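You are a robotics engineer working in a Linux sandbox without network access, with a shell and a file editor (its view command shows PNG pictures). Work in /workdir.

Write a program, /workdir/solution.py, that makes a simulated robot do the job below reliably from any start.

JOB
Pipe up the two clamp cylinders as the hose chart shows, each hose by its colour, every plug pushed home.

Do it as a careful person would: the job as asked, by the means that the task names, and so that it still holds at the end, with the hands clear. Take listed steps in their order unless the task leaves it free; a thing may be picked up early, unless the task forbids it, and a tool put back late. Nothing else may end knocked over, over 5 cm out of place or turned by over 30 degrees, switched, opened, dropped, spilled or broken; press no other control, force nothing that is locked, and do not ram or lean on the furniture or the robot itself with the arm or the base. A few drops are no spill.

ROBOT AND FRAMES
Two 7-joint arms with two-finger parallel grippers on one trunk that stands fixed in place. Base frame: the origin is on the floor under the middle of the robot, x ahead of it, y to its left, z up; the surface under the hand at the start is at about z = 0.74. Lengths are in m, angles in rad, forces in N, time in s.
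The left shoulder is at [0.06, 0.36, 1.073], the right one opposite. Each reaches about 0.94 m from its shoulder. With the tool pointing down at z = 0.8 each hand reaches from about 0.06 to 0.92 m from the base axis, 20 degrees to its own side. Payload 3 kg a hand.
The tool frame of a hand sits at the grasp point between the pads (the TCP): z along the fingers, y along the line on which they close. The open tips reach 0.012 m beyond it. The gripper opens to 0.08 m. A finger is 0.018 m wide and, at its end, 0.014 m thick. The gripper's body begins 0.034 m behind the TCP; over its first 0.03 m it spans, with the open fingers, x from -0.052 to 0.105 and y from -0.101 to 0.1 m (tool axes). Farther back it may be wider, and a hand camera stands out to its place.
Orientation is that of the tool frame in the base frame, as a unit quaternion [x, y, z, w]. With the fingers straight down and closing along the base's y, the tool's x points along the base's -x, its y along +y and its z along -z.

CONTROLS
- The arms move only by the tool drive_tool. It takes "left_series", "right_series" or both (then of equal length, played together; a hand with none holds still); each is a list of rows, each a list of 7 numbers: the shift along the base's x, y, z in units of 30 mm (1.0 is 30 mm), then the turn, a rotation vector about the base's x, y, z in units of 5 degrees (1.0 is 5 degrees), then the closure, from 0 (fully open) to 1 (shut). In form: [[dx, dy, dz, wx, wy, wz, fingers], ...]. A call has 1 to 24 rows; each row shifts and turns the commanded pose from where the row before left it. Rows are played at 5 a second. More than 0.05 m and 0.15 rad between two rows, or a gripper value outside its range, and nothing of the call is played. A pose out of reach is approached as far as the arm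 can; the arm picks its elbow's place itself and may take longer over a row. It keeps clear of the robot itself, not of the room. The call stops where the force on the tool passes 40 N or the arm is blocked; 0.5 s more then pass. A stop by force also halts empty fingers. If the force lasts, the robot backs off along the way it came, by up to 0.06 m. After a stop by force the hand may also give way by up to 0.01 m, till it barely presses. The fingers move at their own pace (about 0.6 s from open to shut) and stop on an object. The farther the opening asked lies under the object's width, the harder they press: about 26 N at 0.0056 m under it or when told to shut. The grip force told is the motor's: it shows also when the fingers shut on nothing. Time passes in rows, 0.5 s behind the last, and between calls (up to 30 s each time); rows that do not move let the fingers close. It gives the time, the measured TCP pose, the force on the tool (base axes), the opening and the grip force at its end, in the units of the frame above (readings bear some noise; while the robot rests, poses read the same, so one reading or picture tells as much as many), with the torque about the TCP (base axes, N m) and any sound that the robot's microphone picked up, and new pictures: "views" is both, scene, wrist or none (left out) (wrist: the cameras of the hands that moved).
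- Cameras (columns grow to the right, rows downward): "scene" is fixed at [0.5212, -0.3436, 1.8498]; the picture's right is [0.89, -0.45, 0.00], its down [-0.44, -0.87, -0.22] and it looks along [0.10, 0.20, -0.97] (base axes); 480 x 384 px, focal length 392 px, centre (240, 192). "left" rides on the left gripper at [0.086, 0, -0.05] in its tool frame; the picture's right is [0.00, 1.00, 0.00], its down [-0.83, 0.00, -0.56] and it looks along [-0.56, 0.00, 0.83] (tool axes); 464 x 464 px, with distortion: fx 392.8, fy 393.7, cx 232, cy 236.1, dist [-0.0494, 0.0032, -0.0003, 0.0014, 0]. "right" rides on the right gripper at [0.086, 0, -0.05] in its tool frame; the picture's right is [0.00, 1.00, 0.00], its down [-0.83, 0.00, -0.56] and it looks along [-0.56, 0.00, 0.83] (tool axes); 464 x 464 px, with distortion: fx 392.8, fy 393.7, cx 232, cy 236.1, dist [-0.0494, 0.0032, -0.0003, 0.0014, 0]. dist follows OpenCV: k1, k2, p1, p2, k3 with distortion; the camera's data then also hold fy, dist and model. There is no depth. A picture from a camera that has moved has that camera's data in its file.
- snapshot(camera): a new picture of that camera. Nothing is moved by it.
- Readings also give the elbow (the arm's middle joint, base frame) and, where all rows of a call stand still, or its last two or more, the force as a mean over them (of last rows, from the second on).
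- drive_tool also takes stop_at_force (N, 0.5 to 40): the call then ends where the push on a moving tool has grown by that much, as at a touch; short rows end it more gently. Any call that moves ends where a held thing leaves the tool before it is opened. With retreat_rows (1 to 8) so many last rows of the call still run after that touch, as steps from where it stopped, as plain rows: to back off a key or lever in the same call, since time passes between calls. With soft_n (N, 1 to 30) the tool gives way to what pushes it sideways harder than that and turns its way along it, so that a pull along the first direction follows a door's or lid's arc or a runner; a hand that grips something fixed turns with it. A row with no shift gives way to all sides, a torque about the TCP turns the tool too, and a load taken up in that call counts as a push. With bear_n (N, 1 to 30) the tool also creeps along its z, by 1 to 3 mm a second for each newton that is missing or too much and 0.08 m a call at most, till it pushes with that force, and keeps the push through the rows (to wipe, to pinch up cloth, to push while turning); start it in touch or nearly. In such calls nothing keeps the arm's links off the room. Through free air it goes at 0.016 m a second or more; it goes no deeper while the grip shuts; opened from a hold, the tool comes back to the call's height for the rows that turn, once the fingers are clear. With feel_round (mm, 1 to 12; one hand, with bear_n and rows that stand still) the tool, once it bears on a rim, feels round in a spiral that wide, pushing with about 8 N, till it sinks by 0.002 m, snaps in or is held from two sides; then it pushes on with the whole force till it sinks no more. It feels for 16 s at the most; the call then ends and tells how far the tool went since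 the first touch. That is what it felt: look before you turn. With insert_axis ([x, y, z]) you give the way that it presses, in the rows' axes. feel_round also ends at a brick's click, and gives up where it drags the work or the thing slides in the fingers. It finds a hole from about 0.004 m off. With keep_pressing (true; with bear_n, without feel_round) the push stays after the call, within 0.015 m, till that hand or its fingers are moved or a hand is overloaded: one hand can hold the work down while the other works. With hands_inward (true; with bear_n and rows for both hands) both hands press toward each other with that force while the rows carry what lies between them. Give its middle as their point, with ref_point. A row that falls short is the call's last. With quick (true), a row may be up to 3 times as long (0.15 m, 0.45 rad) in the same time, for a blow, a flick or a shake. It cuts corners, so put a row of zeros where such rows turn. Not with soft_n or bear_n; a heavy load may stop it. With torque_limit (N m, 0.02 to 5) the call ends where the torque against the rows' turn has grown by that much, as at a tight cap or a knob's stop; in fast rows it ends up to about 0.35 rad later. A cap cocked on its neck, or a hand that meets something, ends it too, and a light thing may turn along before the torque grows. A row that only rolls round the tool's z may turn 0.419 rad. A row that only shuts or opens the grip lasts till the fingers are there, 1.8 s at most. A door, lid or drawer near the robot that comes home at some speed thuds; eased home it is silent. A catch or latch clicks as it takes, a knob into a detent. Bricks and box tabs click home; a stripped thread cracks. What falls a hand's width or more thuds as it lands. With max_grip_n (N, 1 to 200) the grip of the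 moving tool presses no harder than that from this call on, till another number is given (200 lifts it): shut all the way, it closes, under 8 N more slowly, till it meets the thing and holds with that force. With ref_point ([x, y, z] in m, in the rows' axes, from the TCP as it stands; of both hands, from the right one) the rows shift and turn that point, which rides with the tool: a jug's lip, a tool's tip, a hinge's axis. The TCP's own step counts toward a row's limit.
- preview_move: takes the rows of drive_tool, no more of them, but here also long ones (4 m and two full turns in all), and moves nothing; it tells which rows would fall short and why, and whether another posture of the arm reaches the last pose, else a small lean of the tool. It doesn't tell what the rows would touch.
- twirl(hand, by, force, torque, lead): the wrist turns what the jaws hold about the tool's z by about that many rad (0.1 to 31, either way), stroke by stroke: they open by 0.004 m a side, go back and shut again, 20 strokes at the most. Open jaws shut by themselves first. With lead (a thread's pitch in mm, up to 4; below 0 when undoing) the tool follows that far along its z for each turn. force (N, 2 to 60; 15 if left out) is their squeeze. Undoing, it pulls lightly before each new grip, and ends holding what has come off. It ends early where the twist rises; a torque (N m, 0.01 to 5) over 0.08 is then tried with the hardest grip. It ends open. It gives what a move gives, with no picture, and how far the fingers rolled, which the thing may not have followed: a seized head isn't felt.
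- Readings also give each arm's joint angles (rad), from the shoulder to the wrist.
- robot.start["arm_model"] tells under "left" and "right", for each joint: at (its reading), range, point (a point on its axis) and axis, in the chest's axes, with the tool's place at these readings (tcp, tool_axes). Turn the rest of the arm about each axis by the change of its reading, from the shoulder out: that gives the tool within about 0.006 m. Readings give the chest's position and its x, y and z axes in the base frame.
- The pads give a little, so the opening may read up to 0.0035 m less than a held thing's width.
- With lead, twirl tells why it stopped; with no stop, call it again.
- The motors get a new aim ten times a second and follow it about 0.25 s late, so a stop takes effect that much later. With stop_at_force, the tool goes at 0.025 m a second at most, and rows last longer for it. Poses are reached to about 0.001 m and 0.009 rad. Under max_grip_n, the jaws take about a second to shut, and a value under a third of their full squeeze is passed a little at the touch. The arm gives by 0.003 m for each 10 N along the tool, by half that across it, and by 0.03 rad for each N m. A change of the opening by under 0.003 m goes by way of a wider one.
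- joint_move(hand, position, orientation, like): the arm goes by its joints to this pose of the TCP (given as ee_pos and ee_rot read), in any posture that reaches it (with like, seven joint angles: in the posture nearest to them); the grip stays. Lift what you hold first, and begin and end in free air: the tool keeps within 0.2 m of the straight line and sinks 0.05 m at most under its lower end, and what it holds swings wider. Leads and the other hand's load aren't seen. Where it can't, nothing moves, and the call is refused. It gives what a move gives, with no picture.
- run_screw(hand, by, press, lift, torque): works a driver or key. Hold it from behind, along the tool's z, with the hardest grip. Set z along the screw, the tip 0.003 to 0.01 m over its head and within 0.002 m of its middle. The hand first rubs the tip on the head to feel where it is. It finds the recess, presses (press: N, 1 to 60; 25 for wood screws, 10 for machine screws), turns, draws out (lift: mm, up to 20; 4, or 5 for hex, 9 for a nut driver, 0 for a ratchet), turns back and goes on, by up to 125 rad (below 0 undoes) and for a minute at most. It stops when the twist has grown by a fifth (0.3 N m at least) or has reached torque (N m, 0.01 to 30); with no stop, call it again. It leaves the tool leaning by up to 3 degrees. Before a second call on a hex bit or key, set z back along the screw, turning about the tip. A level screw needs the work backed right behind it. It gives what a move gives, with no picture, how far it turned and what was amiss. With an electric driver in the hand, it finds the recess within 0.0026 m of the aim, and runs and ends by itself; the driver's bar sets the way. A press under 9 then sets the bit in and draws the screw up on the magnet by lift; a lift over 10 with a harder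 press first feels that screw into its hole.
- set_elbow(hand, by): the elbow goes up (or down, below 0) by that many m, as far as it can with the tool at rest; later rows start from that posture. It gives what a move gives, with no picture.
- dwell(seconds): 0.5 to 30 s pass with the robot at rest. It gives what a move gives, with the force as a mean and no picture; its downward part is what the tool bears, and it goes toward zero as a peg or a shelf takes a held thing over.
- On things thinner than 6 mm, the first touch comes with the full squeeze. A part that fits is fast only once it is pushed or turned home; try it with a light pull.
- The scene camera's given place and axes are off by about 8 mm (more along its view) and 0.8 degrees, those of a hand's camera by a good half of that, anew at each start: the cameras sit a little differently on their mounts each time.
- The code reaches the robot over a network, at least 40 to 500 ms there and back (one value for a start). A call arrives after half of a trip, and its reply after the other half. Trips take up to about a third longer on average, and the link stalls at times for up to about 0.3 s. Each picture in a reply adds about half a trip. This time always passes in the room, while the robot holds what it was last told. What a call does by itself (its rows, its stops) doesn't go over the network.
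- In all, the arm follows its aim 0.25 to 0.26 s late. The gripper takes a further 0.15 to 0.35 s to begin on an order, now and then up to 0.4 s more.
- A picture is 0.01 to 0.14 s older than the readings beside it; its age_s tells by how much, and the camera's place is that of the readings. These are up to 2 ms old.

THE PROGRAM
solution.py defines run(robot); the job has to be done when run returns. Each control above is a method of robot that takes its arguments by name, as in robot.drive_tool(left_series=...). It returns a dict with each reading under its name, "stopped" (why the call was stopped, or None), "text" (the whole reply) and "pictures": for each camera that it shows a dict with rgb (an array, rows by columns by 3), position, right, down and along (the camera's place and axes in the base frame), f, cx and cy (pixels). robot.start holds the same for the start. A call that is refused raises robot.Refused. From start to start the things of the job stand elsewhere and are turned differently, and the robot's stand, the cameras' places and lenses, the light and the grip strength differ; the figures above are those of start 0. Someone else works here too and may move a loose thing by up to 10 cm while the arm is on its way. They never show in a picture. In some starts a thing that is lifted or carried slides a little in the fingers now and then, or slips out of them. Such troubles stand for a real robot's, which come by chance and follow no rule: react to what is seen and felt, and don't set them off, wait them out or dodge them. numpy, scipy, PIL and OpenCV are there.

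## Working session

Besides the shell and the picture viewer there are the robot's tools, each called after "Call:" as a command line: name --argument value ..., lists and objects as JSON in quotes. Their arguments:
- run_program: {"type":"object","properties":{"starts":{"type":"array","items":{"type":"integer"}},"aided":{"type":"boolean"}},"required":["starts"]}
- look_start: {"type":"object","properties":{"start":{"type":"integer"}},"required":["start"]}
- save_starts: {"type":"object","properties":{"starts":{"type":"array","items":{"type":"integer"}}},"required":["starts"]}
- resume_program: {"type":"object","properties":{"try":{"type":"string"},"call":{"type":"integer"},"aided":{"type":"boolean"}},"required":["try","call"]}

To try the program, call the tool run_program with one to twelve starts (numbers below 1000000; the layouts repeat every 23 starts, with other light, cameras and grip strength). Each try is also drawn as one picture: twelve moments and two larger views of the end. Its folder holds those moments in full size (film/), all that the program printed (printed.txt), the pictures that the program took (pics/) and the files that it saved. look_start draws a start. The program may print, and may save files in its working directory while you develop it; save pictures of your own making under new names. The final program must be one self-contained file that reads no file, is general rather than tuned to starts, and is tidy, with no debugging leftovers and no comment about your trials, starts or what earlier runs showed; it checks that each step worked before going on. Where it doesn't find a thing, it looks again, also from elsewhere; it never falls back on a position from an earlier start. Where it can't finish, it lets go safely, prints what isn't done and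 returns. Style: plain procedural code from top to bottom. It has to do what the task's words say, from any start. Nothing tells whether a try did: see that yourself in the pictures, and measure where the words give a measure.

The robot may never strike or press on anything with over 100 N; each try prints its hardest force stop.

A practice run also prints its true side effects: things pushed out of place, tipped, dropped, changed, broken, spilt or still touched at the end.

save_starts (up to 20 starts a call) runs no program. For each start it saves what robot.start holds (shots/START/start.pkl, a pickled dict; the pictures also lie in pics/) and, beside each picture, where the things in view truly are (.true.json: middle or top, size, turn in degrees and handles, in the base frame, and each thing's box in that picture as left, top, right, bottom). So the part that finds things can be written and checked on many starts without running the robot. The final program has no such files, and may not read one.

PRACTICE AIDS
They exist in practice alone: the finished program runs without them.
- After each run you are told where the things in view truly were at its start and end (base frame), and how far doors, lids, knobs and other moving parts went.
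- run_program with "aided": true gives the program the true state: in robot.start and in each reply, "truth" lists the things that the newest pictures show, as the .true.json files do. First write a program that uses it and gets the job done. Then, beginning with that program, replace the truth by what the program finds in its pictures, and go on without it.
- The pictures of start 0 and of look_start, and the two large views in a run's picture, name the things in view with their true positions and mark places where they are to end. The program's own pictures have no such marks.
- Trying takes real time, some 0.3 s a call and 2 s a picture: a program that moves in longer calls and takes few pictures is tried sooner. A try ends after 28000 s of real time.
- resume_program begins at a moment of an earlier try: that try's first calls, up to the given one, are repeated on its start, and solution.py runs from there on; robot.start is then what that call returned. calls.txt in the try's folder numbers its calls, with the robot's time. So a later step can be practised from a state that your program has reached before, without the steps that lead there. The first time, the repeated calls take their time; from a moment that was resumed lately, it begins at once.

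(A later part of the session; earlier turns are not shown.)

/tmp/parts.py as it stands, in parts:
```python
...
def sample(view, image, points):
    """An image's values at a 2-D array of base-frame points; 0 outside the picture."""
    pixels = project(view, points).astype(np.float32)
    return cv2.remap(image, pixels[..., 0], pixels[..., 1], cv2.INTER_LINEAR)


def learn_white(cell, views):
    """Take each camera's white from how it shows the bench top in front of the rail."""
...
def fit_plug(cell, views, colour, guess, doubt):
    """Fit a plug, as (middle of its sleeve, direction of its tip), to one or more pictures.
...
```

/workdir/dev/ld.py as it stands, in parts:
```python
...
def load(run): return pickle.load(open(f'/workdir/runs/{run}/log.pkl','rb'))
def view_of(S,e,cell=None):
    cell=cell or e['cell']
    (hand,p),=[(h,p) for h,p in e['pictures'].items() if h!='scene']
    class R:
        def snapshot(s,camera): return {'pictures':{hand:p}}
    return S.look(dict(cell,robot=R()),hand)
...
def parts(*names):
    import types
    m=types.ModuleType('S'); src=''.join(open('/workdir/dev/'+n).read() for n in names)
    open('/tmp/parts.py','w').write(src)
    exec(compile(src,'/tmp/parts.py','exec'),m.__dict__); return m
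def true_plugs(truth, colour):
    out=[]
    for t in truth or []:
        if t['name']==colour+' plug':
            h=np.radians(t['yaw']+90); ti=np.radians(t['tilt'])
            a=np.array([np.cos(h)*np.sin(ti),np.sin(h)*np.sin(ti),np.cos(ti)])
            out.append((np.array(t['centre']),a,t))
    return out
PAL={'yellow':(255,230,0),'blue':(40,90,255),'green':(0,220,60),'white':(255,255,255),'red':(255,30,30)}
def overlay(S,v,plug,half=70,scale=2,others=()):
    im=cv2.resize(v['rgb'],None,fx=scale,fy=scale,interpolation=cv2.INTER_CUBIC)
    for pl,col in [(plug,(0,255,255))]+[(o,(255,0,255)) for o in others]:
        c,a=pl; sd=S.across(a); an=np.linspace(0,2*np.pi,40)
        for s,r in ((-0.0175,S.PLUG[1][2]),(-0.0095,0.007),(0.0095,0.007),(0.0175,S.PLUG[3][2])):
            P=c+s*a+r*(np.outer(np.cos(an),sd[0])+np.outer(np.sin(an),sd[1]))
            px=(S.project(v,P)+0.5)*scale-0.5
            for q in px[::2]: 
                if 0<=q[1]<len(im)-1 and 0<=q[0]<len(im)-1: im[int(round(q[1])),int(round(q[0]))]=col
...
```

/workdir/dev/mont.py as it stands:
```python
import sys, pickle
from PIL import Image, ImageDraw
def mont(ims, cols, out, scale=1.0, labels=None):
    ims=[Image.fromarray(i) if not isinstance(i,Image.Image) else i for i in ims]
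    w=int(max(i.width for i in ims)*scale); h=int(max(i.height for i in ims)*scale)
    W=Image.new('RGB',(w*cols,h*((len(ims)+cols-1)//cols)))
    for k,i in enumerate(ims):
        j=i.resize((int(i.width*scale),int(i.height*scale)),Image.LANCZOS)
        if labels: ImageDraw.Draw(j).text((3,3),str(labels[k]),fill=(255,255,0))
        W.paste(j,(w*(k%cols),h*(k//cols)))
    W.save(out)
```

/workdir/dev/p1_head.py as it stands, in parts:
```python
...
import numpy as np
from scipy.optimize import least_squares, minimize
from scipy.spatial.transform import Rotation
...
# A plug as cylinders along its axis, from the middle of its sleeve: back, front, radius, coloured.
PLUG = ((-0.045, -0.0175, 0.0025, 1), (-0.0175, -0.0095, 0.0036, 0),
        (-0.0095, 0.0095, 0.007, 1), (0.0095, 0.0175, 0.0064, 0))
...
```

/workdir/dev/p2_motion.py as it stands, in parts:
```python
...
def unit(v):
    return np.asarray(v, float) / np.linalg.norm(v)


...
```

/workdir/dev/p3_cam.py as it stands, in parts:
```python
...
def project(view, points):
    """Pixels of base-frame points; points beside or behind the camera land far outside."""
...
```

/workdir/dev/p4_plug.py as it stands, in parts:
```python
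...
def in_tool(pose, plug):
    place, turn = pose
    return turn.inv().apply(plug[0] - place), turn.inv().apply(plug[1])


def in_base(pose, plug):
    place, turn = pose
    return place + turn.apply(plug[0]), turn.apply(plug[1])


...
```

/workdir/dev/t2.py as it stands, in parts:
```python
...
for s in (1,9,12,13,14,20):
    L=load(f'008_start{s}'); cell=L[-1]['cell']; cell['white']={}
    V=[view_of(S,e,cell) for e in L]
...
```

```bash
cd /workdir/runs; for s in 009_start1 009_start12; do echo == $s; grep -E "choice|FAILED|lying|swing|crossing|pushed|out of reach|heard|touch|stopped" $s/printed.txt | grep -v "force on the tool changed" | cut -c1-175 | sed 's/drive_tool: the \(left\|right\) tool went since the first touch//; s/| stopped in row.*//' ; done
```

```text
== 009_start1
#50 t=69.0 choice {'cost': 0.444, 'colour': 'blue', 'hand': 'left', 'plug': ([0.6542, 0.5279, 0.7473], [-0.001, 1.0, 0.0]), 'caught': False, 'far end': [0.6325, 0.1649, 0.7473
#54 t=77.8 lying left blue q=0.90 c=[655.  528.3 745.6] a=[ 2. 88.  1.]  ERR [-0.8  1.3 -1.4] ang [-0.  0.  1.]
#57 t=81.7 touch [-0.0, -0.0007, 0.0026]
#70 t=106.9 swing 0.0007
#75 t=110.0 swing 0.0006
#75 t=110.0 crossing right blue q=1.00 c=[641.3 102.5 842.6] a=[ -0.  -0. -90.]  ERR [ 0.2 -0.7 -1.4] ang [ 0.  2. -0.]
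   #88 t=133.6 : [0.0064, 0.0001, 0.0005] | heard: snap 
#88 t=133.6 pushed TOE B 0 [-0.0154, -0.0001, -0.001]
   #103 t=153.8 : [0.0066, -0.0001, 0.0] | heard: snap 
#103 t=153.8 pushed 1 14 [-0.0168, -0.0002, 0.0007]
#120 t=178.8 choice {'cost': 0.384, 'colour': 'green', 'hand': 'left', 'plug': ([0.6283, 0.3779, 0.7473], [0.0861, 0.9963, 0.0]), 'caught': True, 'far end': [0.6417, 0.0169, 0
#124 t=188.6 lying left green q=0.90 c=[628.7 379.7 745.6] a=[ 2. 88.  0.]  ERR [-0.1  1.7 -1.4] ang [-0.  0.  0.]
#128 t=193.4 touch [0.0001, 0.0007, 0.0027]
#142 t=221.1 swing 0.0001
#147 t=224.7 swing 0.0001
#147 t=224.7 crossing right green q=1.00 c=[640.  101.  843.8] a=[ -0.  -0. -90.]  ERR [ 0.  -0.2 -1.2] ang [-0.  2. -0.]
   #159 t=246.6 : [0.0068, 0.0, 0.0001] | heard: snap 
#159 t=246.6 pushed 3 0 [-0.0156, -0.0007, 0.0002]
   #172 t=271.0 : [0.006, -0.0002, 0.0001] | heard: snap 
#172 t=271.0 pushed HEEL A 0 [-0.0163, -0.0009, 0.0002]
#189 t=294.1 choice {'cost': 0.516, 'colour': 'white', 'hand': 'right', 'plug': ([0.7261, -0.383, 0.7473], [0.1747, -0.9846, 0.0]), 'caught': True, 'far end': [0.6797, -0.0261
#193 t=303.8 lying right white q=0.17 c=[ 727.2 -404.   728.3] a=[  6. -83.  -3.]  ERR [  0.9 -21.  -18.7] ang [-1.  0. -3.]
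#193 t=303.8 FAILED white
#205 t=322.3 choice {'cost': 0.576, 'colour': 'yellow', 'hand': 'right', 'plug': ([0.622, -0.3191, 0.7473], [0.0882, -0.9961, 0.0]), 'caught': False, 'far end': [0.5787, 0.040
#209 t=331.6 lying right yellow q=0.67 c=[ 622.4 -319.9  744.2] a=[  6. -84.   0.]  ERR [-0.  -2.8 -2.8] ang [-1. -0.  0.]
#213 t=336.7 touch [0.0003, 0.0013, 0.0039]
#213 t=336.7 FAILED yellow
#225 t=355.4 choice {'cost': 0.825, 'colour': 'red', 'hand': 'left', 'plug': ([0.7102, 0.457, 0.7473], [0.0861, 0.9963, 0.0]), 'caught': True, 'far end': [0.6736, 0.0989, 0.74
#229 t=364.9 lying left red q=0.88 c=[711.3 457.7 745.9] a=[ 6. 84. -1.]  ERR [-0.2  1.7 -1.1] ang [-0.  0. -1.]
#233 t=369.9 touch [-0.0003, -0.0004, 0.0021]
#247 t=397.6 swing 0.0001
#252 t=400.6 swing 0.0003
#252 t=400.6 crossing right red q=1.00 c=[639.7 102.8 843.9] a=[ -0.  -0. -90.]  ERR [-0.3 -0.5 -1.1] ang [-1.  3. -0.]
   #265 t=423.8 : [0.0065, 0.0002, -0.0007] | heard: snap 
#265 t=423.8 pushed AIR 0 [-0.0168, -0.0003, -0.0005]
   #278 t=443.2 : [0.0068, -0.0001, 0.0002] | heard: snap 
#278 t=443.2 pushed P 0 [-0.0159, -0.0004, -0.0002]
#295 t=466.6 choice {'cost': 1.4493, 'colour': 'yellow', 'hand': 'left', 'plug': ([0.5777, 0.0408, 0.7473], [-0.1747, 0.9846, 0.0]), 'caught': False, 'far end': [0.622, -0.319
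#299 t=475.4 lying left yellow q=0.85 c=[578.1  41.5 745.8] a=[-7. 83. -1.]  ERR [-0.5  1.4 -1.2] ang [-0. -0. -1.]
#303 t=480.3 touch [-0.0014, -0.0004, 0.0021]
#317 t=508.3 swing 0.0001
#322 t=511.5 swing 0.0007
#322 t=511.5 crossing right yellow q=1.00 c=[641.3 102.6 846.2] a=[ -0.  -0. -90.]  ERR [ 0.3 -0.6  0.2] ang [ 0.  2. -0.]
   #335 t=535.8 : [0.0064, 0.0, 0.0] | heard: snap 
#335 t=535.8 pushed TOE A 0 [-0.0164, -0.0013, -0.0005]
   #348 t=554.3 : [0.0082, -0.0008, 0.0005] | heard: snap 
#348 t=554.3 pushed 2 0 [-0.0173, -0.0001, 0.0014]
#364 t=576.3 choice {'cost': 5.516, 'colour': 'white', 'hand': 'right', 'plug': ([0.7261, -0.383, 0.7473], [0.1747, -0.9846, 0.0]), 'caught': True, 'far end': [0.6615, -0.0187
#368 t=584.5 lying right white q=0.19 c=[ 727.1 -402.1  731.2] a=[  7. -83.  -0.]  ERR [  0.7 -19.  -15.8] ang [ 0.  0. -0.]
#368 t=584.5 FAILED white
#380 t=603.9 choice {'cost': 8.516, 'colour': 'white', 'hand': 'right', 'plug': ([0.7261, -0.384, 0.7473], [0.1747, -0.9846, 0.0]), 'caught': True, 'far end': [0.6615, -0.0197
#384 t=613.1 lying right white q=0.23 c=[ 726.7 -403.4  730. ] a=[  6. -84.   2.]  ERR [  0.3 -20.4 -17. ] ang [-1. -0.  2.]
#384 t=613.1 FAILED white
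== 009_start12
#50 t=69.8 choice {'cost': 0.384, 'colour': 'green', 'hand': 'left', 'plug': ([0.6621, 0.4297, 0.7473], [0.1726, 0.985, 0.0]), 'caught': False, 'far end': [0.6055, 0.0737, 0.7
#54 t=79.1 lying left green q=0.89 c=[662.8 431.  745.8] a=[ 9. 81.  0.]  ERR [-0.4  0.9 -1.2] ang [-0.  0.  0.]
#58 t=84.2 touch [0.0, 0.0003, 0.0021]
#71 t=109.1 swing 0.0001
#76 t=112.2 swing 0.0006
#76 t=112.2 crossing right green q=1.00 c=[642.6 100.3 843.6] a=[ -0.  -0. -90.]  ERR [ 0.6 -0.9 -1.4] ang [ 0.  3. -0.]
   #88 t=135.3 : [0.0083, -0.0007, 0.0007] | heard: snap 
#88 t=135.3 pushed HEEL A 0 [-0.0163, -0.0001, 0.0008]
   #100 t=152.9 : [0.0068, 0.0002, 0.0003] | heard: snap 
#100 t=152.9 pushed 3 0 [-0.0163, -0.0001, -0.0005]
#117 t=176.8 choice {'cost': 0.444, 'colour': 'blue', 'hand': 'left', 'plug': ([0.5743, 0.2436, 0.7473], [-0.0011, 1.0, 0.0]), 'caught': False, 'far end': [0.5847, -0.1194, 0.
#121 t=187.2 lying left blue q=0.89 c=[574.8 244.7 746.1] a=[-2. 88. -1.]  ERR [-0.3  0.7 -0.9] ang [-1. -0. -1.]
#124 t=191.2 touch [0.001, -0.0008, 0.0019]
#137 t=216.3 swing 0.0001
#142 t=220.6 swing 0.0001
#142 t=220.6 crossing right blue q=1.00 c=[641.4 101.4 844.3] a=[ -0.  -0. -90.]  ERR [ 0.4  0.1 -0.7] ang [-0.  3. -0.]
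   #153 t=242.4 : [0.0069, 0.0, 0.0004] | heard: snap 
#153 t=242.4 pushed TOE B 0 [-0.016, 0.0011, -0.0003]
   #165 t=261.4 : [0.0073, 0.0, -0.0001] | heard: snap 
#165 t=261.4 pushed 1 0 [-0.016, 0.0007, -0.0003]
#182 t=284.2 choice {'cost': 0.516, 'colour': 'white', 'hand': 'right', 'plug': ([0.657, -0.3843, 0.7473], [0.1747, -0.9846, 0.0]), 'caught': True, 'far end': [0.5986, -0.0273
#186 t=294.1 lying right white q=0.44 c=[ 659.4 -398.6  736.5] a=[  9. -81.   0.]  ERR [  1.2 -15.6 -10.5] ang [-0. -0.  0.]
#186 t=294.1 FAILED white
#198 t=314.4 choice {'cost': 0.825, 'colour': 'red', 'hand': 'left', 'plug': ([0.7062, 0.3688, 0.7473], [0.0861, 0.9963, 0.0]), 'caught': True, 'far end': [0.6846, 0.0087, 0.7
#202 t=324.3 lying left red q=0.86 c=[708.  369.3 746. ] a=[ 4. 86. -1.]  ERR [-0.6  0.3 -1. ] ang [-0. -0. -1.]
#206 t=329.2 touch [-0.0, -0.0004, 0.002]
#220 t=356.4 swing 0.0001
#225 t=359.7 swing 0.0005
#225 t=359.7 crossing right red q=1.00 c=[639.6 102.5 844. ] a=[ -0.  -0. -90.]  ERR [-0.4 -0.8 -1. ] ang [-1.  3. -0.]
   #237 t=383.5 : [0.0057, 0.0001, -0.0011] | heard: snap 
#237 t=383.5 pushed AIR 0 [-0.0168, 0.0005, -0.0004]
   #250 t=402.0 : [0.0064, 0.0001, 0.0007] | heard: snap 
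#250 t=402.0 pushed P 0 [-0.017, -0.0001, -0.0001]
#266 t=425.2 choice {'cost': 1.9348, 'colour': 'white', 'hand': 'left', 'plug': ([0.5986, -0.0273, 0.7473], [-0.1747, 0.9846, 0.0]), 'caught': True, 'far end': [0.657, -0.3843
#270 t=434.7 lying left white q=0.20 c=[593.   -3.6 723.2] a=[-12.  76.  -8.]  ERR [ -6.8  24.4 -23.8] ang [-2. -1. -8.]
#270 t=434.7 FAILED white
#282 t=454.0 choice {'cost': 2.576, 'colour': 'yellow', 'hand': 'right', 'plug': ([0.5961, -0.4413, 0.7473], [0.0011, -1.0, 0.0]), 'caught': True, 'far end': [0.6427, -0.0843,
#286 t=462.7 lying right yellow q=0.75 c=[ 596.5 -443.2  744.5] a=[  1. -89.  -1.]  ERR [-0.4 -2.2 -2.5] ang [-0.  0. -1.]
#290 t=467.5 touch [0.0002, -0.0004, 0.0034]
#290 t=467.5 FAILED yellow
#302 t=487.1 choice {'cost': 3.516, 'colour': 'white', 'hand': 'right', 'plug': ([0.657, -0.3833, 0.7473], [0.1747, -0.9846, 0.0]), 'caught': True, 'far end': [0.5976, -0.0273
#306 t=495.9 lying right white q=0.44 c=[ 659.6 -400.2  735.3] a=[  8. -82.   0.]  ERR [  1.4 -17.1 -11.7] ang [-1. -0.  0.]
#306 t=495.9 FAILED white
#318 t=514.5 choice {'cost': 4.1096, 'colour': 'yellow', 'hand': 'right', 'plug': ([0.6417, -0.0833, 0.7473], [0.2578, 0.9662, 0.0]), 'caught': True, 'far end': [0.5961, -0.44
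#322 t=522.5 lying right yellow q=0.88 c=[642.4 -84.2 746.1] a=[15. 75. -1.]  ERR [-0.4 -0.4 -0.9] ang [ 1. -0. -1.]
#326 t=527.4 touch [-0.0, -0.0004, 0.002]
#342 t=561.9 swing 0.0001
#347 t=565.7 swing 0.0001
#347 t=565.7 crossing left yellow q=1.00 c=[ 641.8 -127.9  839.2] a=[ -0.  -0. -90.]  ERR [-0.3  1.7 -0.7] ang [11. -8. -2.]
   #352 t=575.5 drive_tool: left hand out of reach, approached as far as the arm can: row 10 (row 10: joint 1, 7 at its end (1 is at the shoulder); short by 0.013 m and 0.087 
#352 t=575.5 FAILED yellow
   #356 t=584.2 drive_tool: heard: thud
```

View /workdir/runs/009_start12/film.png

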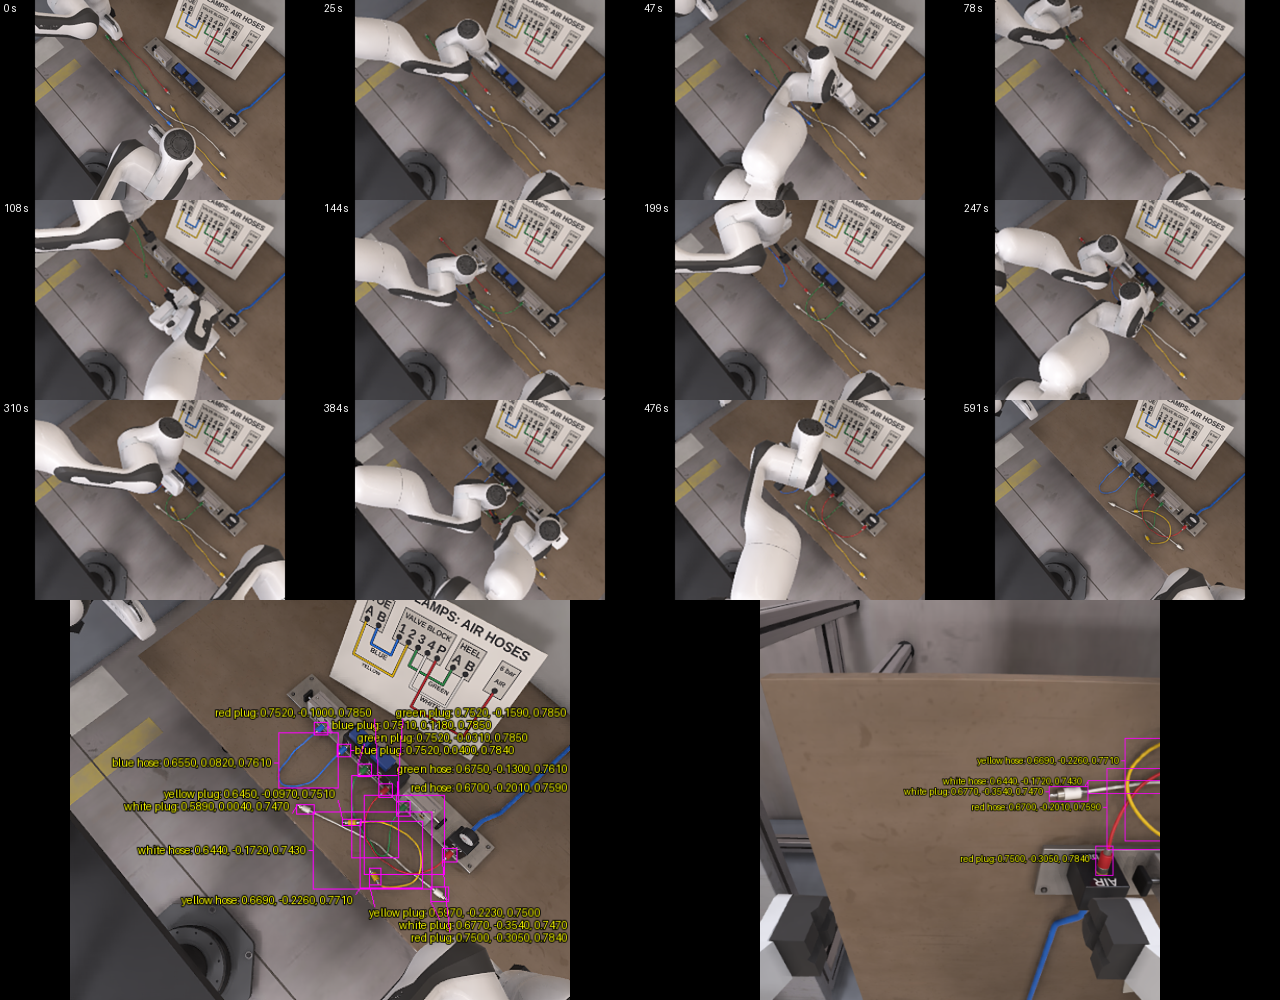

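```bash
cd /workdir/dev; python3 - <<'EOF'
s=open('ld.py').read()
old=s[s.index("def true_plugs"):s.index("PAL=")]
s=s.replace(old,'''def true_plugs(truth, colour):
    out=[]
    for t in truth or []:
        if t['name']==colour+' plug':
            h=np.radians(t['yaw']+90); e=np.radians(t['tilt']-90)
            a=np.array([np.cos(h)*np.cos(e),np.sin(h)*np.cos(e),np.sin(e)])
            out.append((np.array(t['centre'])-0.005*a,a))
    return out
def pose_of(e):
    hand=list(e['pictures'])[0]
    return np.array(e['last'][hand+'_ee_pos']),Rotation.from_quat(e['last'][hand+'_ee_rot'])
def nearest_true(e,p):
    return min([(c,t) for c in PAL for t in true_plugs(e['truth'],c)],key=lambda x:np.linalg.norm(x[1][0]-p))
def crop(S,v,p,half=60,size=230):
    m=S.project(v,p).astype(int).clip(0,463); im=cv2.copyMakeBorder(v['rgb'],half,half,half,half,cv2.BORDER_CONSTANT)
    return cv2.resize(im[m[1]:m[1]+2*half,m[0]:m[0]+2*half][::-1,::-1],(size,size),interpolation=cv2.INTER_CUBIC)
''')
open('ld.py','w').write(s)
EOF
cat > t4.py <<'EOF'
from ld import *
S=parts('p1_head.py','p2_motion.py','p3_cam.py','p4_plug.py')
ims=[];lab=[]
for run in ('009_start1','009_start12'):
    L=load(run)
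    for i,e in enumerate(L):
        if 'take_lying' in e['stack'] or 'check_held' in e['stack']:
            v=view_of(S,e); c,t=nearest_true(e,pose_of(e)[0]-[0,0,0.03*('take_lying' in e['stack'])])
            if c in('white','yellow') and run=='009_start1' or c!='white' and 'check_held' in e['stack'] and run=='009_start12' or (c=='white' and i<100):
                ims.append(crop(S,v,t[0])); lab.append(f"{run[9:]} {i} {v['hand']}")
print(len(ims))
mont(ims[:32],8,'/workdir/v/a.png',1.0,lab)
L=load('009_start12')
for i,e in enumerate(L):
    if i and e['stack'][1:3]!=L[i-1]['stack'][1:3] and i>60: print(i,e['stack'][1],np.round(e['last']['left_joint angles'],1),np.round(e['last']['right_joint angles'],1))
EOF
python3 t4.py
```

```text
32
64 take_lying [ 0.  -0.1 -0.3  2.3 -0.   0.9 -0.2] [ 0.3  0.5 -0.4  2.1 -0.2  0.6  1.6]
66 survey [ 0.   0.2 -0.3  1.9  0.   1.2 -0.3] [0.5 0.5 0.  1.5 0.1 1.3 0.5]
72 take_lying [ 0.4  0.6 -0.4  1.8 -0.1  0.7  1.6] [ 0.1 -0.1 -0.3  2.3 -0.   0.9 -0.2]
74 check_held [ 0.3  0.8 -0.3  1.8  0.   0.6  1.6] [ 0.1 -0.1 -0.3  2.3 -0.   0.9 -0.2]
75 watch_hanging [ 0.7  0.2 -0.3  1.5 -0.2  1.5  2. ] [0.3 0.6 0.1 2.  1.7 1.2 0.6]
83 check_held [ 0.7  0.2 -0.3  1.5 -0.2  1.5  2. ] [0.4 0.9 0.1 1.6 1.7 1.  0.7]
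84 check_held [ 0.8  0.8 -0.2  1.5 -0.2  0.9  2. ] [ 0.2  0.7 -0.1  1.9  0.2  0.3 -0. ]
86 survey [-0.1  0.2 -0.1  1.9 -0.   1.2 -0.2] [0.5 0.5 0.1 1.5 0.1 1.3 0.5]
92 take_lying [ 1.4  1.  -0.9  1.5  0.6  1.2  2.1] [-0.  -0.1 -0.2  2.3 -0.   0.9 -0.2]
94 survey [ 2.1 -0.4 -2.2  1.9 -0.3  1.3 -0. ] [0.5 0.5 0.1 1.5 0.1 1.3 0.5]
100 take_lying [ 1.4 -0.9 -1.4  2.2 -0.9  1.3  0.4] [ 0.1  0.4 -0.2  2.3 -0.4  0.5  1.8]
102 survey [ 1.8 -0.9 -1.7  1.8 -0.8  1.5  0.3] [0.4 0.5 0.1 1.5 0.  1.3 0.6]
108 take_lying [ 1.4 -0.9 -1.4  2.2 -1.   1.3  0.4] [ 0.2  0.5 -0.2  2.1 -0.3  0.6  1.7]
110 survey [ 1.8 -0.9 -1.6  1.8 -0.9  1.5  0.3] [0.4 0.5 0.2 1.5 0.  1.3 0.6]
116 take_lying [ 1.4 -1.  -1.4  2.2 -1.   1.4  0.4] [ 0.2  0.6  0.2  2.   0.2  0.5 -1.1]
118 check_held [ 1.4 -1.  -1.4  2.2 -1.   1.4  0.4] [ 0.2  0.8  0.2  1.9  0.1  0.3 -1.1]
119 watch_hanging [ 2.3 -1.5 -1.9  2.1 -0.   0.3  1.4] [ 1.4  0.6 -1.3  1.5  0.3  1.6  1.7]
127 check_held [ 2.8 -1.6 -1.9  1.7  0.   0.2  1.4] [ 1.4  0.6 -1.3  1.5  0.3  1.5  1.7]
```

View /workdir/v/a.png

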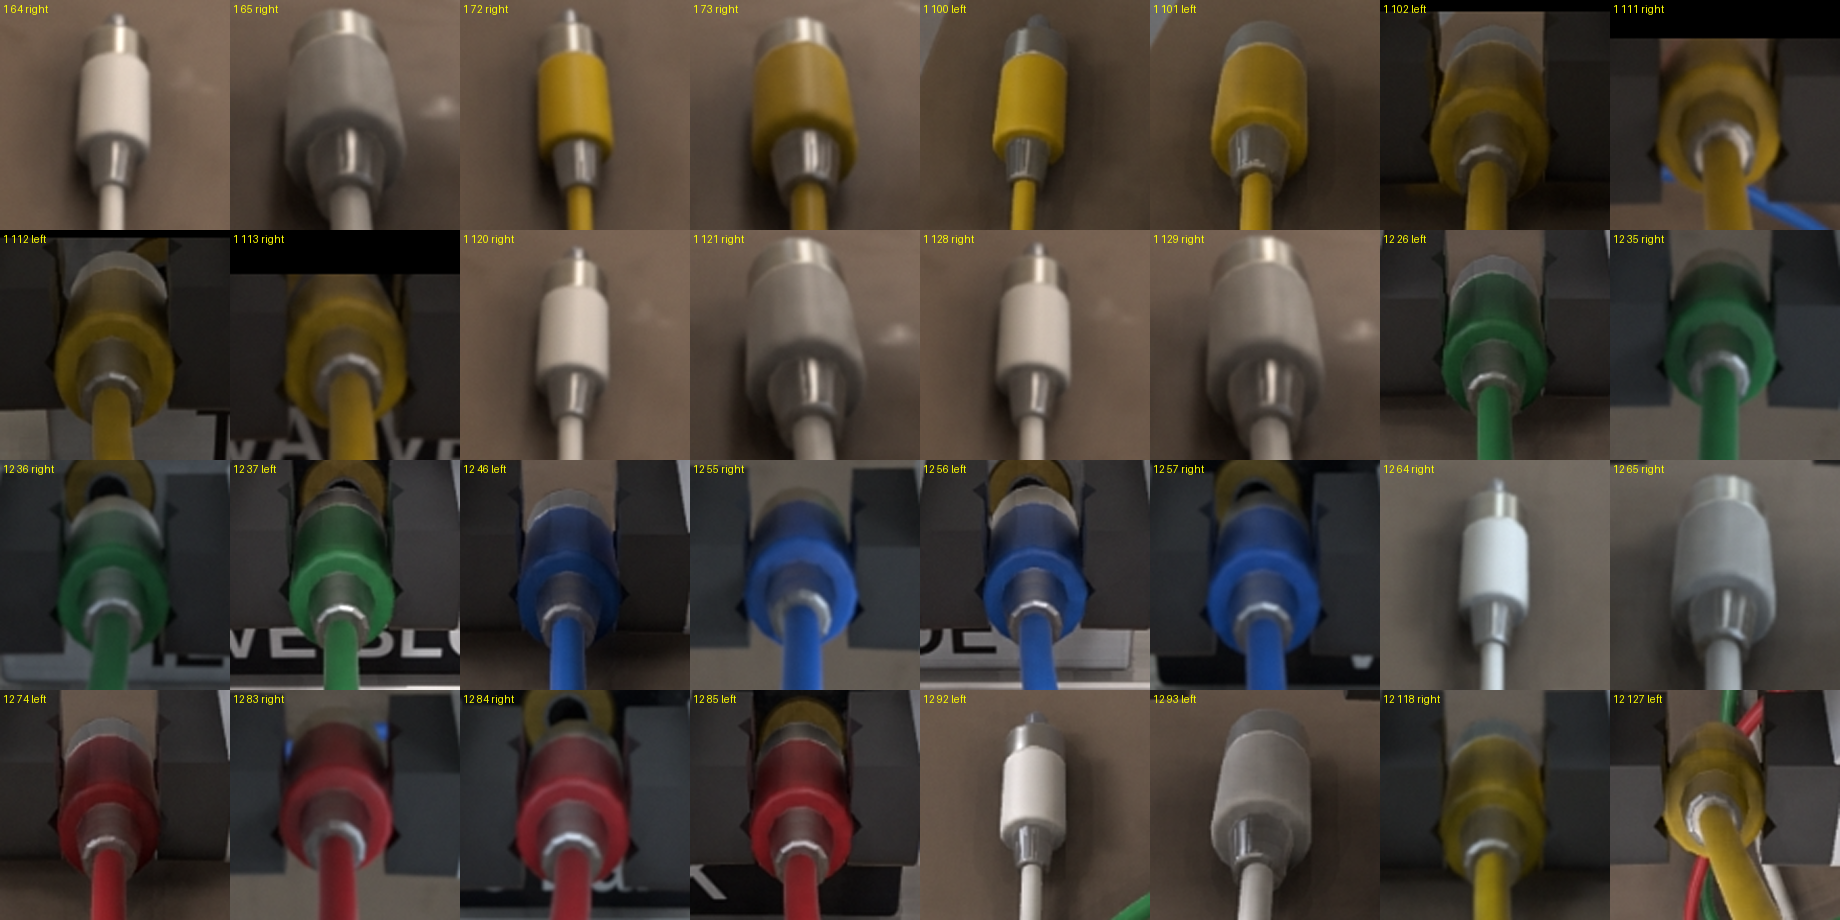

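```bash
cd /workdir/dev; cat > p5_edge.py <<'EOF'


def plug_edges():
    """Short pieces of the edges that a plug shows from behind, as (along, toward the camera, aside)."""
    lines = []
    for along, radius, first, last in EDGE_ARCS:
        angle = np.radians(np.linspace(first, last, int((last - first) * radius / 0.09) + 2))
        lines.append(np.c_[0 * angle + along, radius * np.cos(angle), radius * np.sin(angle)])
    for start, end in EDGE_SIDES:
        along, radius = np.linspace(start, end, int((end[0] - start[0]) / 0.0025) + 2).T
        lines += [np.c_[along, 0.1 * radius, sign * radius] for sign in (-1, 1)]
    return np.concatenate([np.stack([line[:-1], line[1:]], axis=1) for line in lines])


def edge_map(view):
    """For each pixel, the products xx, xy, yy of the picture's slopes, summed over the colours."""
    image = cv2.GaussianBlur(np.sqrt(view["rgb"].astype(np.float32) + 4), (0, 0), 0.8)
    x, y = (cv2.Sobel(image, cv2.CV_32F, *order, scale=1 / 8) for order in ((1, 0), (0, 1)))
    return np.dstack([(x * x).sum(axis=2), (x * y).sum(axis=2), (y * y).sum(axis=2)])


def edge_support(view, slopes, centres, axes):
    """For each of many poses of a plug, how well the picture's edges bear it out, from 0 to 1."""
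    aside = np.cross(axes, view["place"] - centres)
    aside /= np.linalg.norm(aside, axis=1, keepdims=True)
    frames = np.stack([axes, np.cross(aside, axes), aside], axis=1)
    ends = project(view, centres[:, None] + plug_edges().reshape(-1, 3) @ frames).astype(np.float32)
    middle, run = (ends[:, ::2] + ends[:, 1::2]) / 2, ends[:, 1::2] - ends[:, ::2]
    x, y = np.moveaxis(run / (np.linalg.norm(run, axis=2, keepdims=True) + 1e-6), 2, 0)
    xx, xy, yy = np.moveaxis(cv2.remap(slopes, middle[..., 0], middle[..., 1], cv2.INTER_LINEAR), 2, 0)
    along = np.maximum(xx * x * x + 2 * xy * x * y + yy * y * y, 0)
    strength = np.maximum(np.sqrt(np.maximum(xx + yy - along, 0)) - 1.5 * np.sqrt(along), 0)
    return (strength / (strength + EDGE_LEVEL)).mean(axis=1)


def trace_plug(views, guess, frame, slack):
    """Fit a plug's edges to pictures that show it from behind; gives the plug and its support.

    The search covers the slack round the guess: along the frame's three axes, and in
    the plug's lean toward the frame's second and third axis.
    """
    maps = [edge_map(view) for view in views]

    def posed(x):
        axes = guess[1] + (x[3:].T * slack[3:]) @ frame[1:]
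        return guess[0] + (x[:3].T * slack[:3]) @ frame, axes / np.linalg.norm(axes, axis=-1, keepdims=True)

    def support(x):
        return np.mean([edge_support(v, m, *posed(x)) for v, m in zip(views, maps)], axis=0)

    fit = differential_evolution(lambda x: PULL * (x * x).sum(axis=0) - support(x), [(-1, 1)] * 5, x0=np.zeros(5),
                                 strategy="rand1bin", popsize=40, maxiter=80, recombination=0.9, mutation=(0.3, 0.8), tol=0.003,
                                 seed=0, polish=False, vectorized=True, updating="deferred")
    return posed(fit.x), support(fit.x[:, None])[0]
EOF
python3 - <<'EOF'
s=open('p1_head.py').read()
s=s.replace("least_squares, minimize","differential_evolution, least_squares")
s=s.replace('''TIP = ''','''EDGE_ARCS = [(-0.0095, 0.007, -140, 140), (0.0095, 0.007, -70, 70), (0.0175, 0.0064, -60, 60),
             (-0.0095, 0.0045, -90, 90), (-0.0175, 0.0033, -120, 120), (-0.0175, 0.0025, -80, 80)]
EDGE_SIDES = [((-0.0095, 0.007), (0.0095, 0.007)), ((0.0095, 0.0064), (0.0175, 0.0064)),
              ((-0.0175, 0.0033), (-0.0095, 0.0045)), ((-0.024, 0.0025), (-0.0175, 0.0025))]
EDGE_LEVEL = 0.4
PULL = 0.02
TIP = ''')
s=s.replace("(-0.0175, -0.0095, 0.0036, 0)","(-0.0175, -0.0095, 0.004, 0)")
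open('p1_head.py','w').write(s)
EOF
cat >> ld.py <<'EOF'
ALL=('p1_head.py','p2_motion.py','p3_cam.py','p4_plug.py','p5_edge.py')
def edges_on(S,v,plug,half=60,size=300):
    c,a=plug; asd=S.unit(np.cross(a,v['place']-c)); F=np.array([a,np.cross(asd,a),asd])
    m=S.project(v,c).astype(int).clip(0,463); im=cv2.copyMakeBorder(v['rgb'],half,half,half,half,cv2.BORDER_CONSTANT)
    im=im[m[1]:m[1]+2*half,m[0]:m[0]+2*half]; k=size/(2*half)
    im=cv2.resize((255*(im/255.)**0.6).astype(np.uint8),(size,size),interpolation=cv2.INTER_CUBIC)
    for q in (S.project(v,c+S.plug_edges().mean(1)@F)-m+half+0.5)*k-0.5: cv2.circle(im,tuple(np.round(q).astype(int)),1,(0,255,255),-1)
    return im[::-1,::-1]
def cases(S,runs,fn):
    out=[]
    for run in runs:
        for i,e in enumerate(load(run)):
            if fn in e['stack'] and e['truth']:
                v=view_of(S,e); p=pose_of(e)
                c,t=nearest_true(e,p[0]+p[1].apply([0,0,0.03*(fn!='check_held')]))
                out.append((f'{run[1:3]}/{run[9:]}:{i}',v,p,c,t,e['cell']))
    return out
EOF
cat > t5.py <<'EOF'
from ld import *
import time
S=parts(*ALL)
rng=np.random.default_rng(0)
ims=[];E=[]
for name,v,pose,c,t,cell in cases(S,sys.argv[1:],'check_held'):
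    tt=S.in_tool(pose,t)
    g=(tt[0]*[1,0,1]+rng.uniform(-1,1,3)*[0.004,0,0.003],S.unit(tt[1]*[1,0,1]+rng.uniform(-1,1)*np.array([0,0,0.15])))
    t0=time.time()
    F=pose[1].apply([[-0.966,0,0.259],[0,1,0],[0.259,0,0.966]])
    pl,q=S.trace_plug([v],S.in_base(pose,g),F,np.array([0.008,0.002,0.006,0.06,0.3]))
    p=S.in_tool(pose,pl); A=np.array([tt[1],[0,1,0],np.cross([0,1,0],tt[1])])
    e=np.r_[A@(p[0]-tt[0])*1000,np.degrees(A[1:]@(p[1]-tt[1])),A[1:]@(p[0]+0.0275*p[1]-tt[0]-0.0275*tt[1])*1000]; E.append(e)
    if np.abs(e[5:]).max()>2: print(name,v['hand'],c,round(q,2),np.round(e,1),round(time.time()-t0,2))
    ims.append(edges_on(S,v,pl,size=230))
print(len(E),'along,side,up | yaw,pitch | tip side,up\nmedian',np.round(np.median(E,0),1),'std',np.round(np.std(E,0),1))
mont(ims[:32],8,'/workdir/v/a.png',1.0)
EOF
python3 t5.py 009_start1 009_start12
```

```text
09/1:35 right blue 0.5 [ 1.  -0.2 -0.2 -0.1  5.2 -0.3  2.3] 0.38
09/1:36 left blue 0.52 [ 1.6 -0.2 -0.1  0.2 -5.9 -0.1 -2.9] 0.43
09/1:55 right green 0.45 [2.2 0.4 1.1 1.8 7.6 1.3 4.8] 0.51
09/1:57 right green 0.37 [ 0.1 -0.5  1.1 -0.4  2.  -0.7  2.1] 0.42
09/1:91 right red 0.47 [ 4.7 -0.5  1.3 -3.4  6.2 -2.1  4.3] 0.48
09/1:93 left red 0.49 [ 1.   0.3 -0.4 -0.7 -5.6 -0.1 -3.1] 0.6
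09/1:102 left yellow 0.47 [ 0.1  0.2  1.5 -0.3  2.1  0.1  2.5] 0.42
09/1:111 right yellow 0.46 [2.3 1.  0.9 1.6 7.1 1.7 4.3] 0.49
09/12:35 right green 0.43 [2.6 0.6 0.2 0.9 7.1 1.  3.6] 0.52
09/12:46 left blue 0.46 [0.1 0.8 1.3 1.2 3.9 1.4 3.1] 0.54
09/12:55 right blue 0.46 [ 3.6  0.1  2.9  1.4 11.5  0.8  8.4] 0.56
09/12:56 left blue 0.54 [ 1.2 -0.1 -0.8 -0.4 -5.8 -0.3 -3.5] 0.59
09/12:74 left red 0.45 [2.  0.8 2.1 1.  3.8 1.2 3.9] 0.46
09/12:85 left red 0.58 [ 0.1  0.2 -0.5 -0.6 -8.3 -0.1 -4.5] 0.38
09/12:118 right yellow 0.44 [ 1.3 -0.2  2.  -0.8  2.3 -0.6  3.1] 0.39
30 along,side,up | yaw,pitch | tip side,up
median [ 1.4  0.1  0.8 -0.2  1.5 -0.1  1.6] std [1.3 0.5 0.9 1.5 4.4 0.9 2.7]
```

View /workdir/v/a.png

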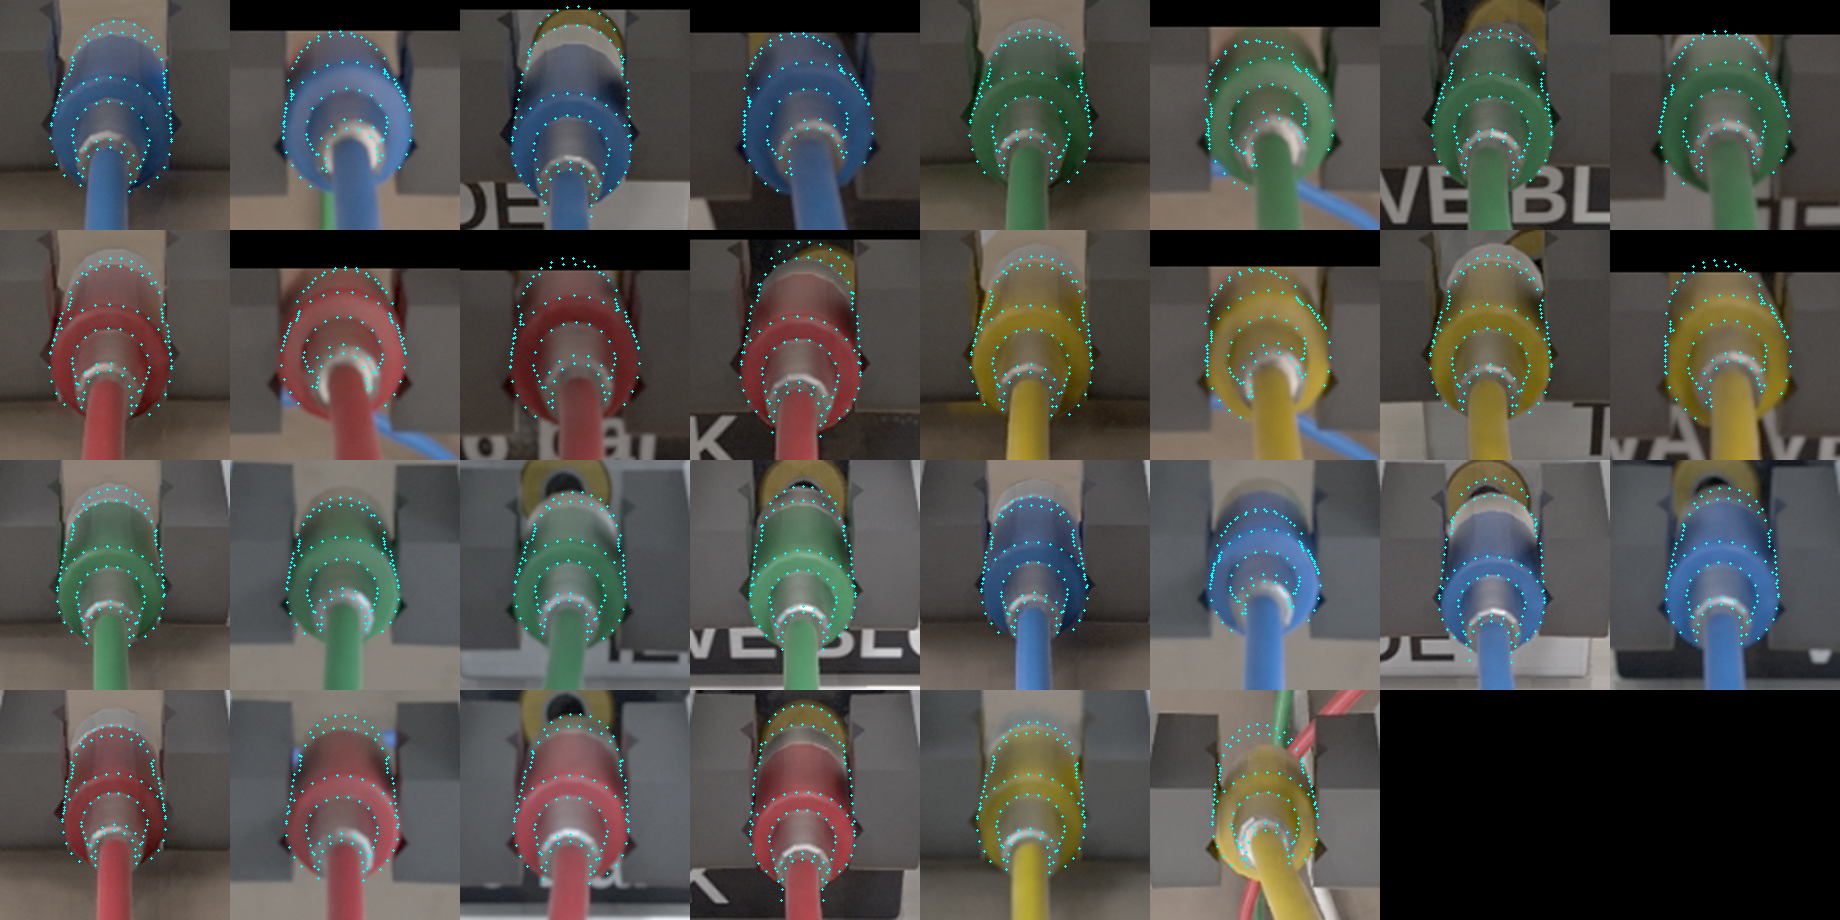

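```bash
cd /workdir/dev; cat > t6.py <<'EOF'
from ld import *
S=parts(*ALL)
acc={};
al,asd=np.meshgrid(np.arange(-0.03,0.032,0.00005),np.arange(-0.01,0.01,0.00005))
for s in (1,9,12,13,14,20):
    L=load(f'008_start{s}'); cell=L[-1]['cell']; cell['white']={}
    V=[view_of(S,e,cell) for e in L[:18]]
    S.learn_white(cell,V)
    for i in range(2,18):
        v=V[i]
        for col in ('red','green','blue','yellow'):
          for c,a in true_plugs(L[i]['truth'],col):
            px=S.project(v,c); d=c-v['place']
            if not(50<px[0]<414 and 50<px[1]<330) or np.linalg.norm(d)>0.22 or abs(S.unit(d)@a)>0.15 or c[2]>0.7475: continue
            pl,q=S.fit_plug(cell,[v],col,(c,a),lambda p:np.r_[(p[0]-c)/[.01,.01,.0001],(p[1]-a)/[.02,.02,.001]])
            if q<0.8: continue
            P=pl[0]+al[...,None]*pl[1]+asd[...,None]*S.unit(np.cross(d,a))
            acc.setdefault(0,[]).append(S.sample(v,S.edge_map(v),P)); acc.setdefault(1,[]).append(S.sample(v,v['rgb'].astype(np.float32),P))
print(len(acc[0]))
g=np.mean([np.sqrt(x[...,0]+x[...,2]) for x in acc[0]],0); g=(g+g[::-1])/2
im=np.r_[np.mean(acc[1],0)*1.5,np.dstack([g/g.max()*255]*3)].clip(0,255).astype(np.uint8).copy()
for mm in range(-30,32,5): x=int((mm+30)*20); cv2.line(im,(x,390),(x,410),(255,255,0)); cv2.putText(im,str(mm),(x+2,400),0,0.4,(255,255,0))
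mont([im],1,'/workdir/v/a.png')
for s in (-25,-20,-16.5,-15,-13.5,-12,-11,-7,0,7,12,14,16,20,23,25):
    col=g[200:,int((s+30)*20)]; print(s,round(col[30:].argmax()/20+1.5,2),end=' | ')
for r in (0,1.5,4,5.3):
    row=g[200+int(r*20)]; print('\n',r,[ (round(k/20-30,1),round(float(row[k]),2)) for k in range(10,len(row)-10) if row[k]==row[k-10:k+10].max()])
EOF
python3 t6.py
```

```text
3
-25 1.85 | -20 1.8 | -16.5 1.5 | -15 1.55 | -13.5 1.65 | -12 1.8 | -11 1.9 | -7 6.75 | 0 6.75 | 7 6.95 | 12 2.7 | 14 2.65 | 16 2.85 | 20 1.5 | 23 1.5 | 25 1.5 | 
 0 [(-28.6, 0.65), (-27.6, 0.63), (-25.8, 0.65), (-24.3, 0.65), (-23.1, 0.67), (-21.6, 0.63), (-20.1, 0.6), (-17.4, 1.33), (-12.7, 0.69), (-10.1, 1.44), (-3.6, 0.39), (-1.1, 0.39), (2.5, 0.41), (5.9, 0.43), (10.4, 1.46), (13.8, 0.82), (15.6, 0.89), (16.7, 0.83), (18.0, 1.01), (20.8, 1.66), (23.7, 1.52), (24.9, 1.18), (26.2, 1.14)]

 1.5 [(-28.5, 1.22), (-26.9, 1.24), (-25.4, 1.26), (-23.9, 1.27), (-22.4, 1.27), (-20.9, 1.27), (-17.6, 1.5), (-16.2, 1.5), (-10.4, 1.55), (-4.5, 0.29), (-2.7, 0.29), (-0.9, 0.29), (0.6, 0.32), (5.0, 0.31), (10.9, 1.82), (13.7, 1.07), (15.5, 1.08), (18.1, 1.88), (20.0, 1.98), (31.4, 0.05)]

 4 [(-28.9, 0.19), (-26.6, 0.19), (-19.0, 0.21), (-14.2, 0.85), (-9.4, 1.31), (-4.0, 0.45), (1.1, 0.45), (9.8, 1.15), (13.6, 0.99), (18.0, 1.36), (22.0, 0.34), (27.5, 0.08)]

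 5.3 [(-29.5, 0.21), (-25.4, 0.17), (-23.8, 0.18), (-17.9, 0.21), (-15.5, 0.2), (-13.4, 0.32), (-9.4, 1.31), (-6.1, 0.45), (-4.4, 0.44), (-0.9, 0.47), (0.5, 0.49), (6.8, 0.46), (9.7, 1.02), (14.5, 0.61), (16.4, 0.62), (18.2, 0.81), (21.7, 0.3), (27.8, 0.09), (31.3, 0.04)]
```

```bash
cd /workdir/dev; cat > t6.py <<'EOF'
from ld import *
S=parts(*ALL)
C=cases(S,['009_start1','009_start12'],'check_held'); C2=[c for c in cases(S,['009_start1','009_start12'],'take_lying')]
arcs,sides=S.EDGE_ARCS,S.EDGE_SIDES
ims=[]
for CC in (C,C2[1::2]):
    acc=[];rg=[]
    for name,v,pose,c,t,cell in CC:
        ray=S.unit(t[0]-v['place']); asd=S.unit(np.cross(ray,t[1])); F=np.array([ray,asd,np.cross(ray,asd)])
        S.EDGE_ARCS=[arcs[0],arcs[3]];S.EDGE_SIDES=[]
        pl,q=S.trace_plug([v],t,F,np.array([1e-5,0.0012,0.0012,1e-4,1e-4]))
        # plane square to the ray through the back face
        u,w=np.meshgrid(np.arange(-0.01,0.01,0.00004),np.arange(-0.016,0.02,0.00004))
        up=S.unit(t[1]-ray*(ray@t[1]))
        P=pl[0]-0.0095*t[1]+u[...,None]*asd+w[...,None]*up
        ang=np.degrees(np.arccos(ray@t[1])); rg.append(round(ang))
        if abs(ang-(26 if CC is C else 35))>30: continue
        acc.append((ang,S.sample(v,S.edge_map(v),P),v,pl,P))
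    print(sorted(rg)); med=np.median(rg)
    sel=[a for a in acc if abs(a[0]-med)<1.6]; print(len(sel))
    g=np.mean([np.sqrt(a[1][...,0]+a[1][...,2]) for a in sel],0); g=(g+g[:,::-1])/2
    im=np.dstack([(g/g.max())**0.8*255]*3).astype(np.uint8).copy()
    S.EDGE_ARCS,S.EDGE_SIDES=arcs,sides
    _,_,v,(c,a),P=sel[0]; asd=S.unit(np.cross(a,v['place']-c)); F=np.array([a,np.cross(asd,a),asd])
    px=S.project(v,P)
    for q in S.project(v,c+S.plug_edges().mean(1)@F):
        k=np.unravel_index(np.linalg.norm(px-q,axis=2).argmin(),g.shape)
        if k[1]>=240: cv2.circle(im,(int(k[1]),int(k[0])),3,(0,255,255),-1)
    ims.append(im[::-1])
mont(ims,2,'/workdir/v/a.png')
EOF
python3 t6.py
```

```text
[12, 13, 14, 15, 16, 16, 17, 17, 17, 17, 18, 18, 18, 18, 18, 18, 18, 19, 20, 21, 21, 21, 21, 21, 22, 22, 22, 22, 23, 25]
13
[29, 29, 30, 30, 31, 31, 31, 32, 32, 32, 32, 32, 33, 33, 33, 34]
11
```

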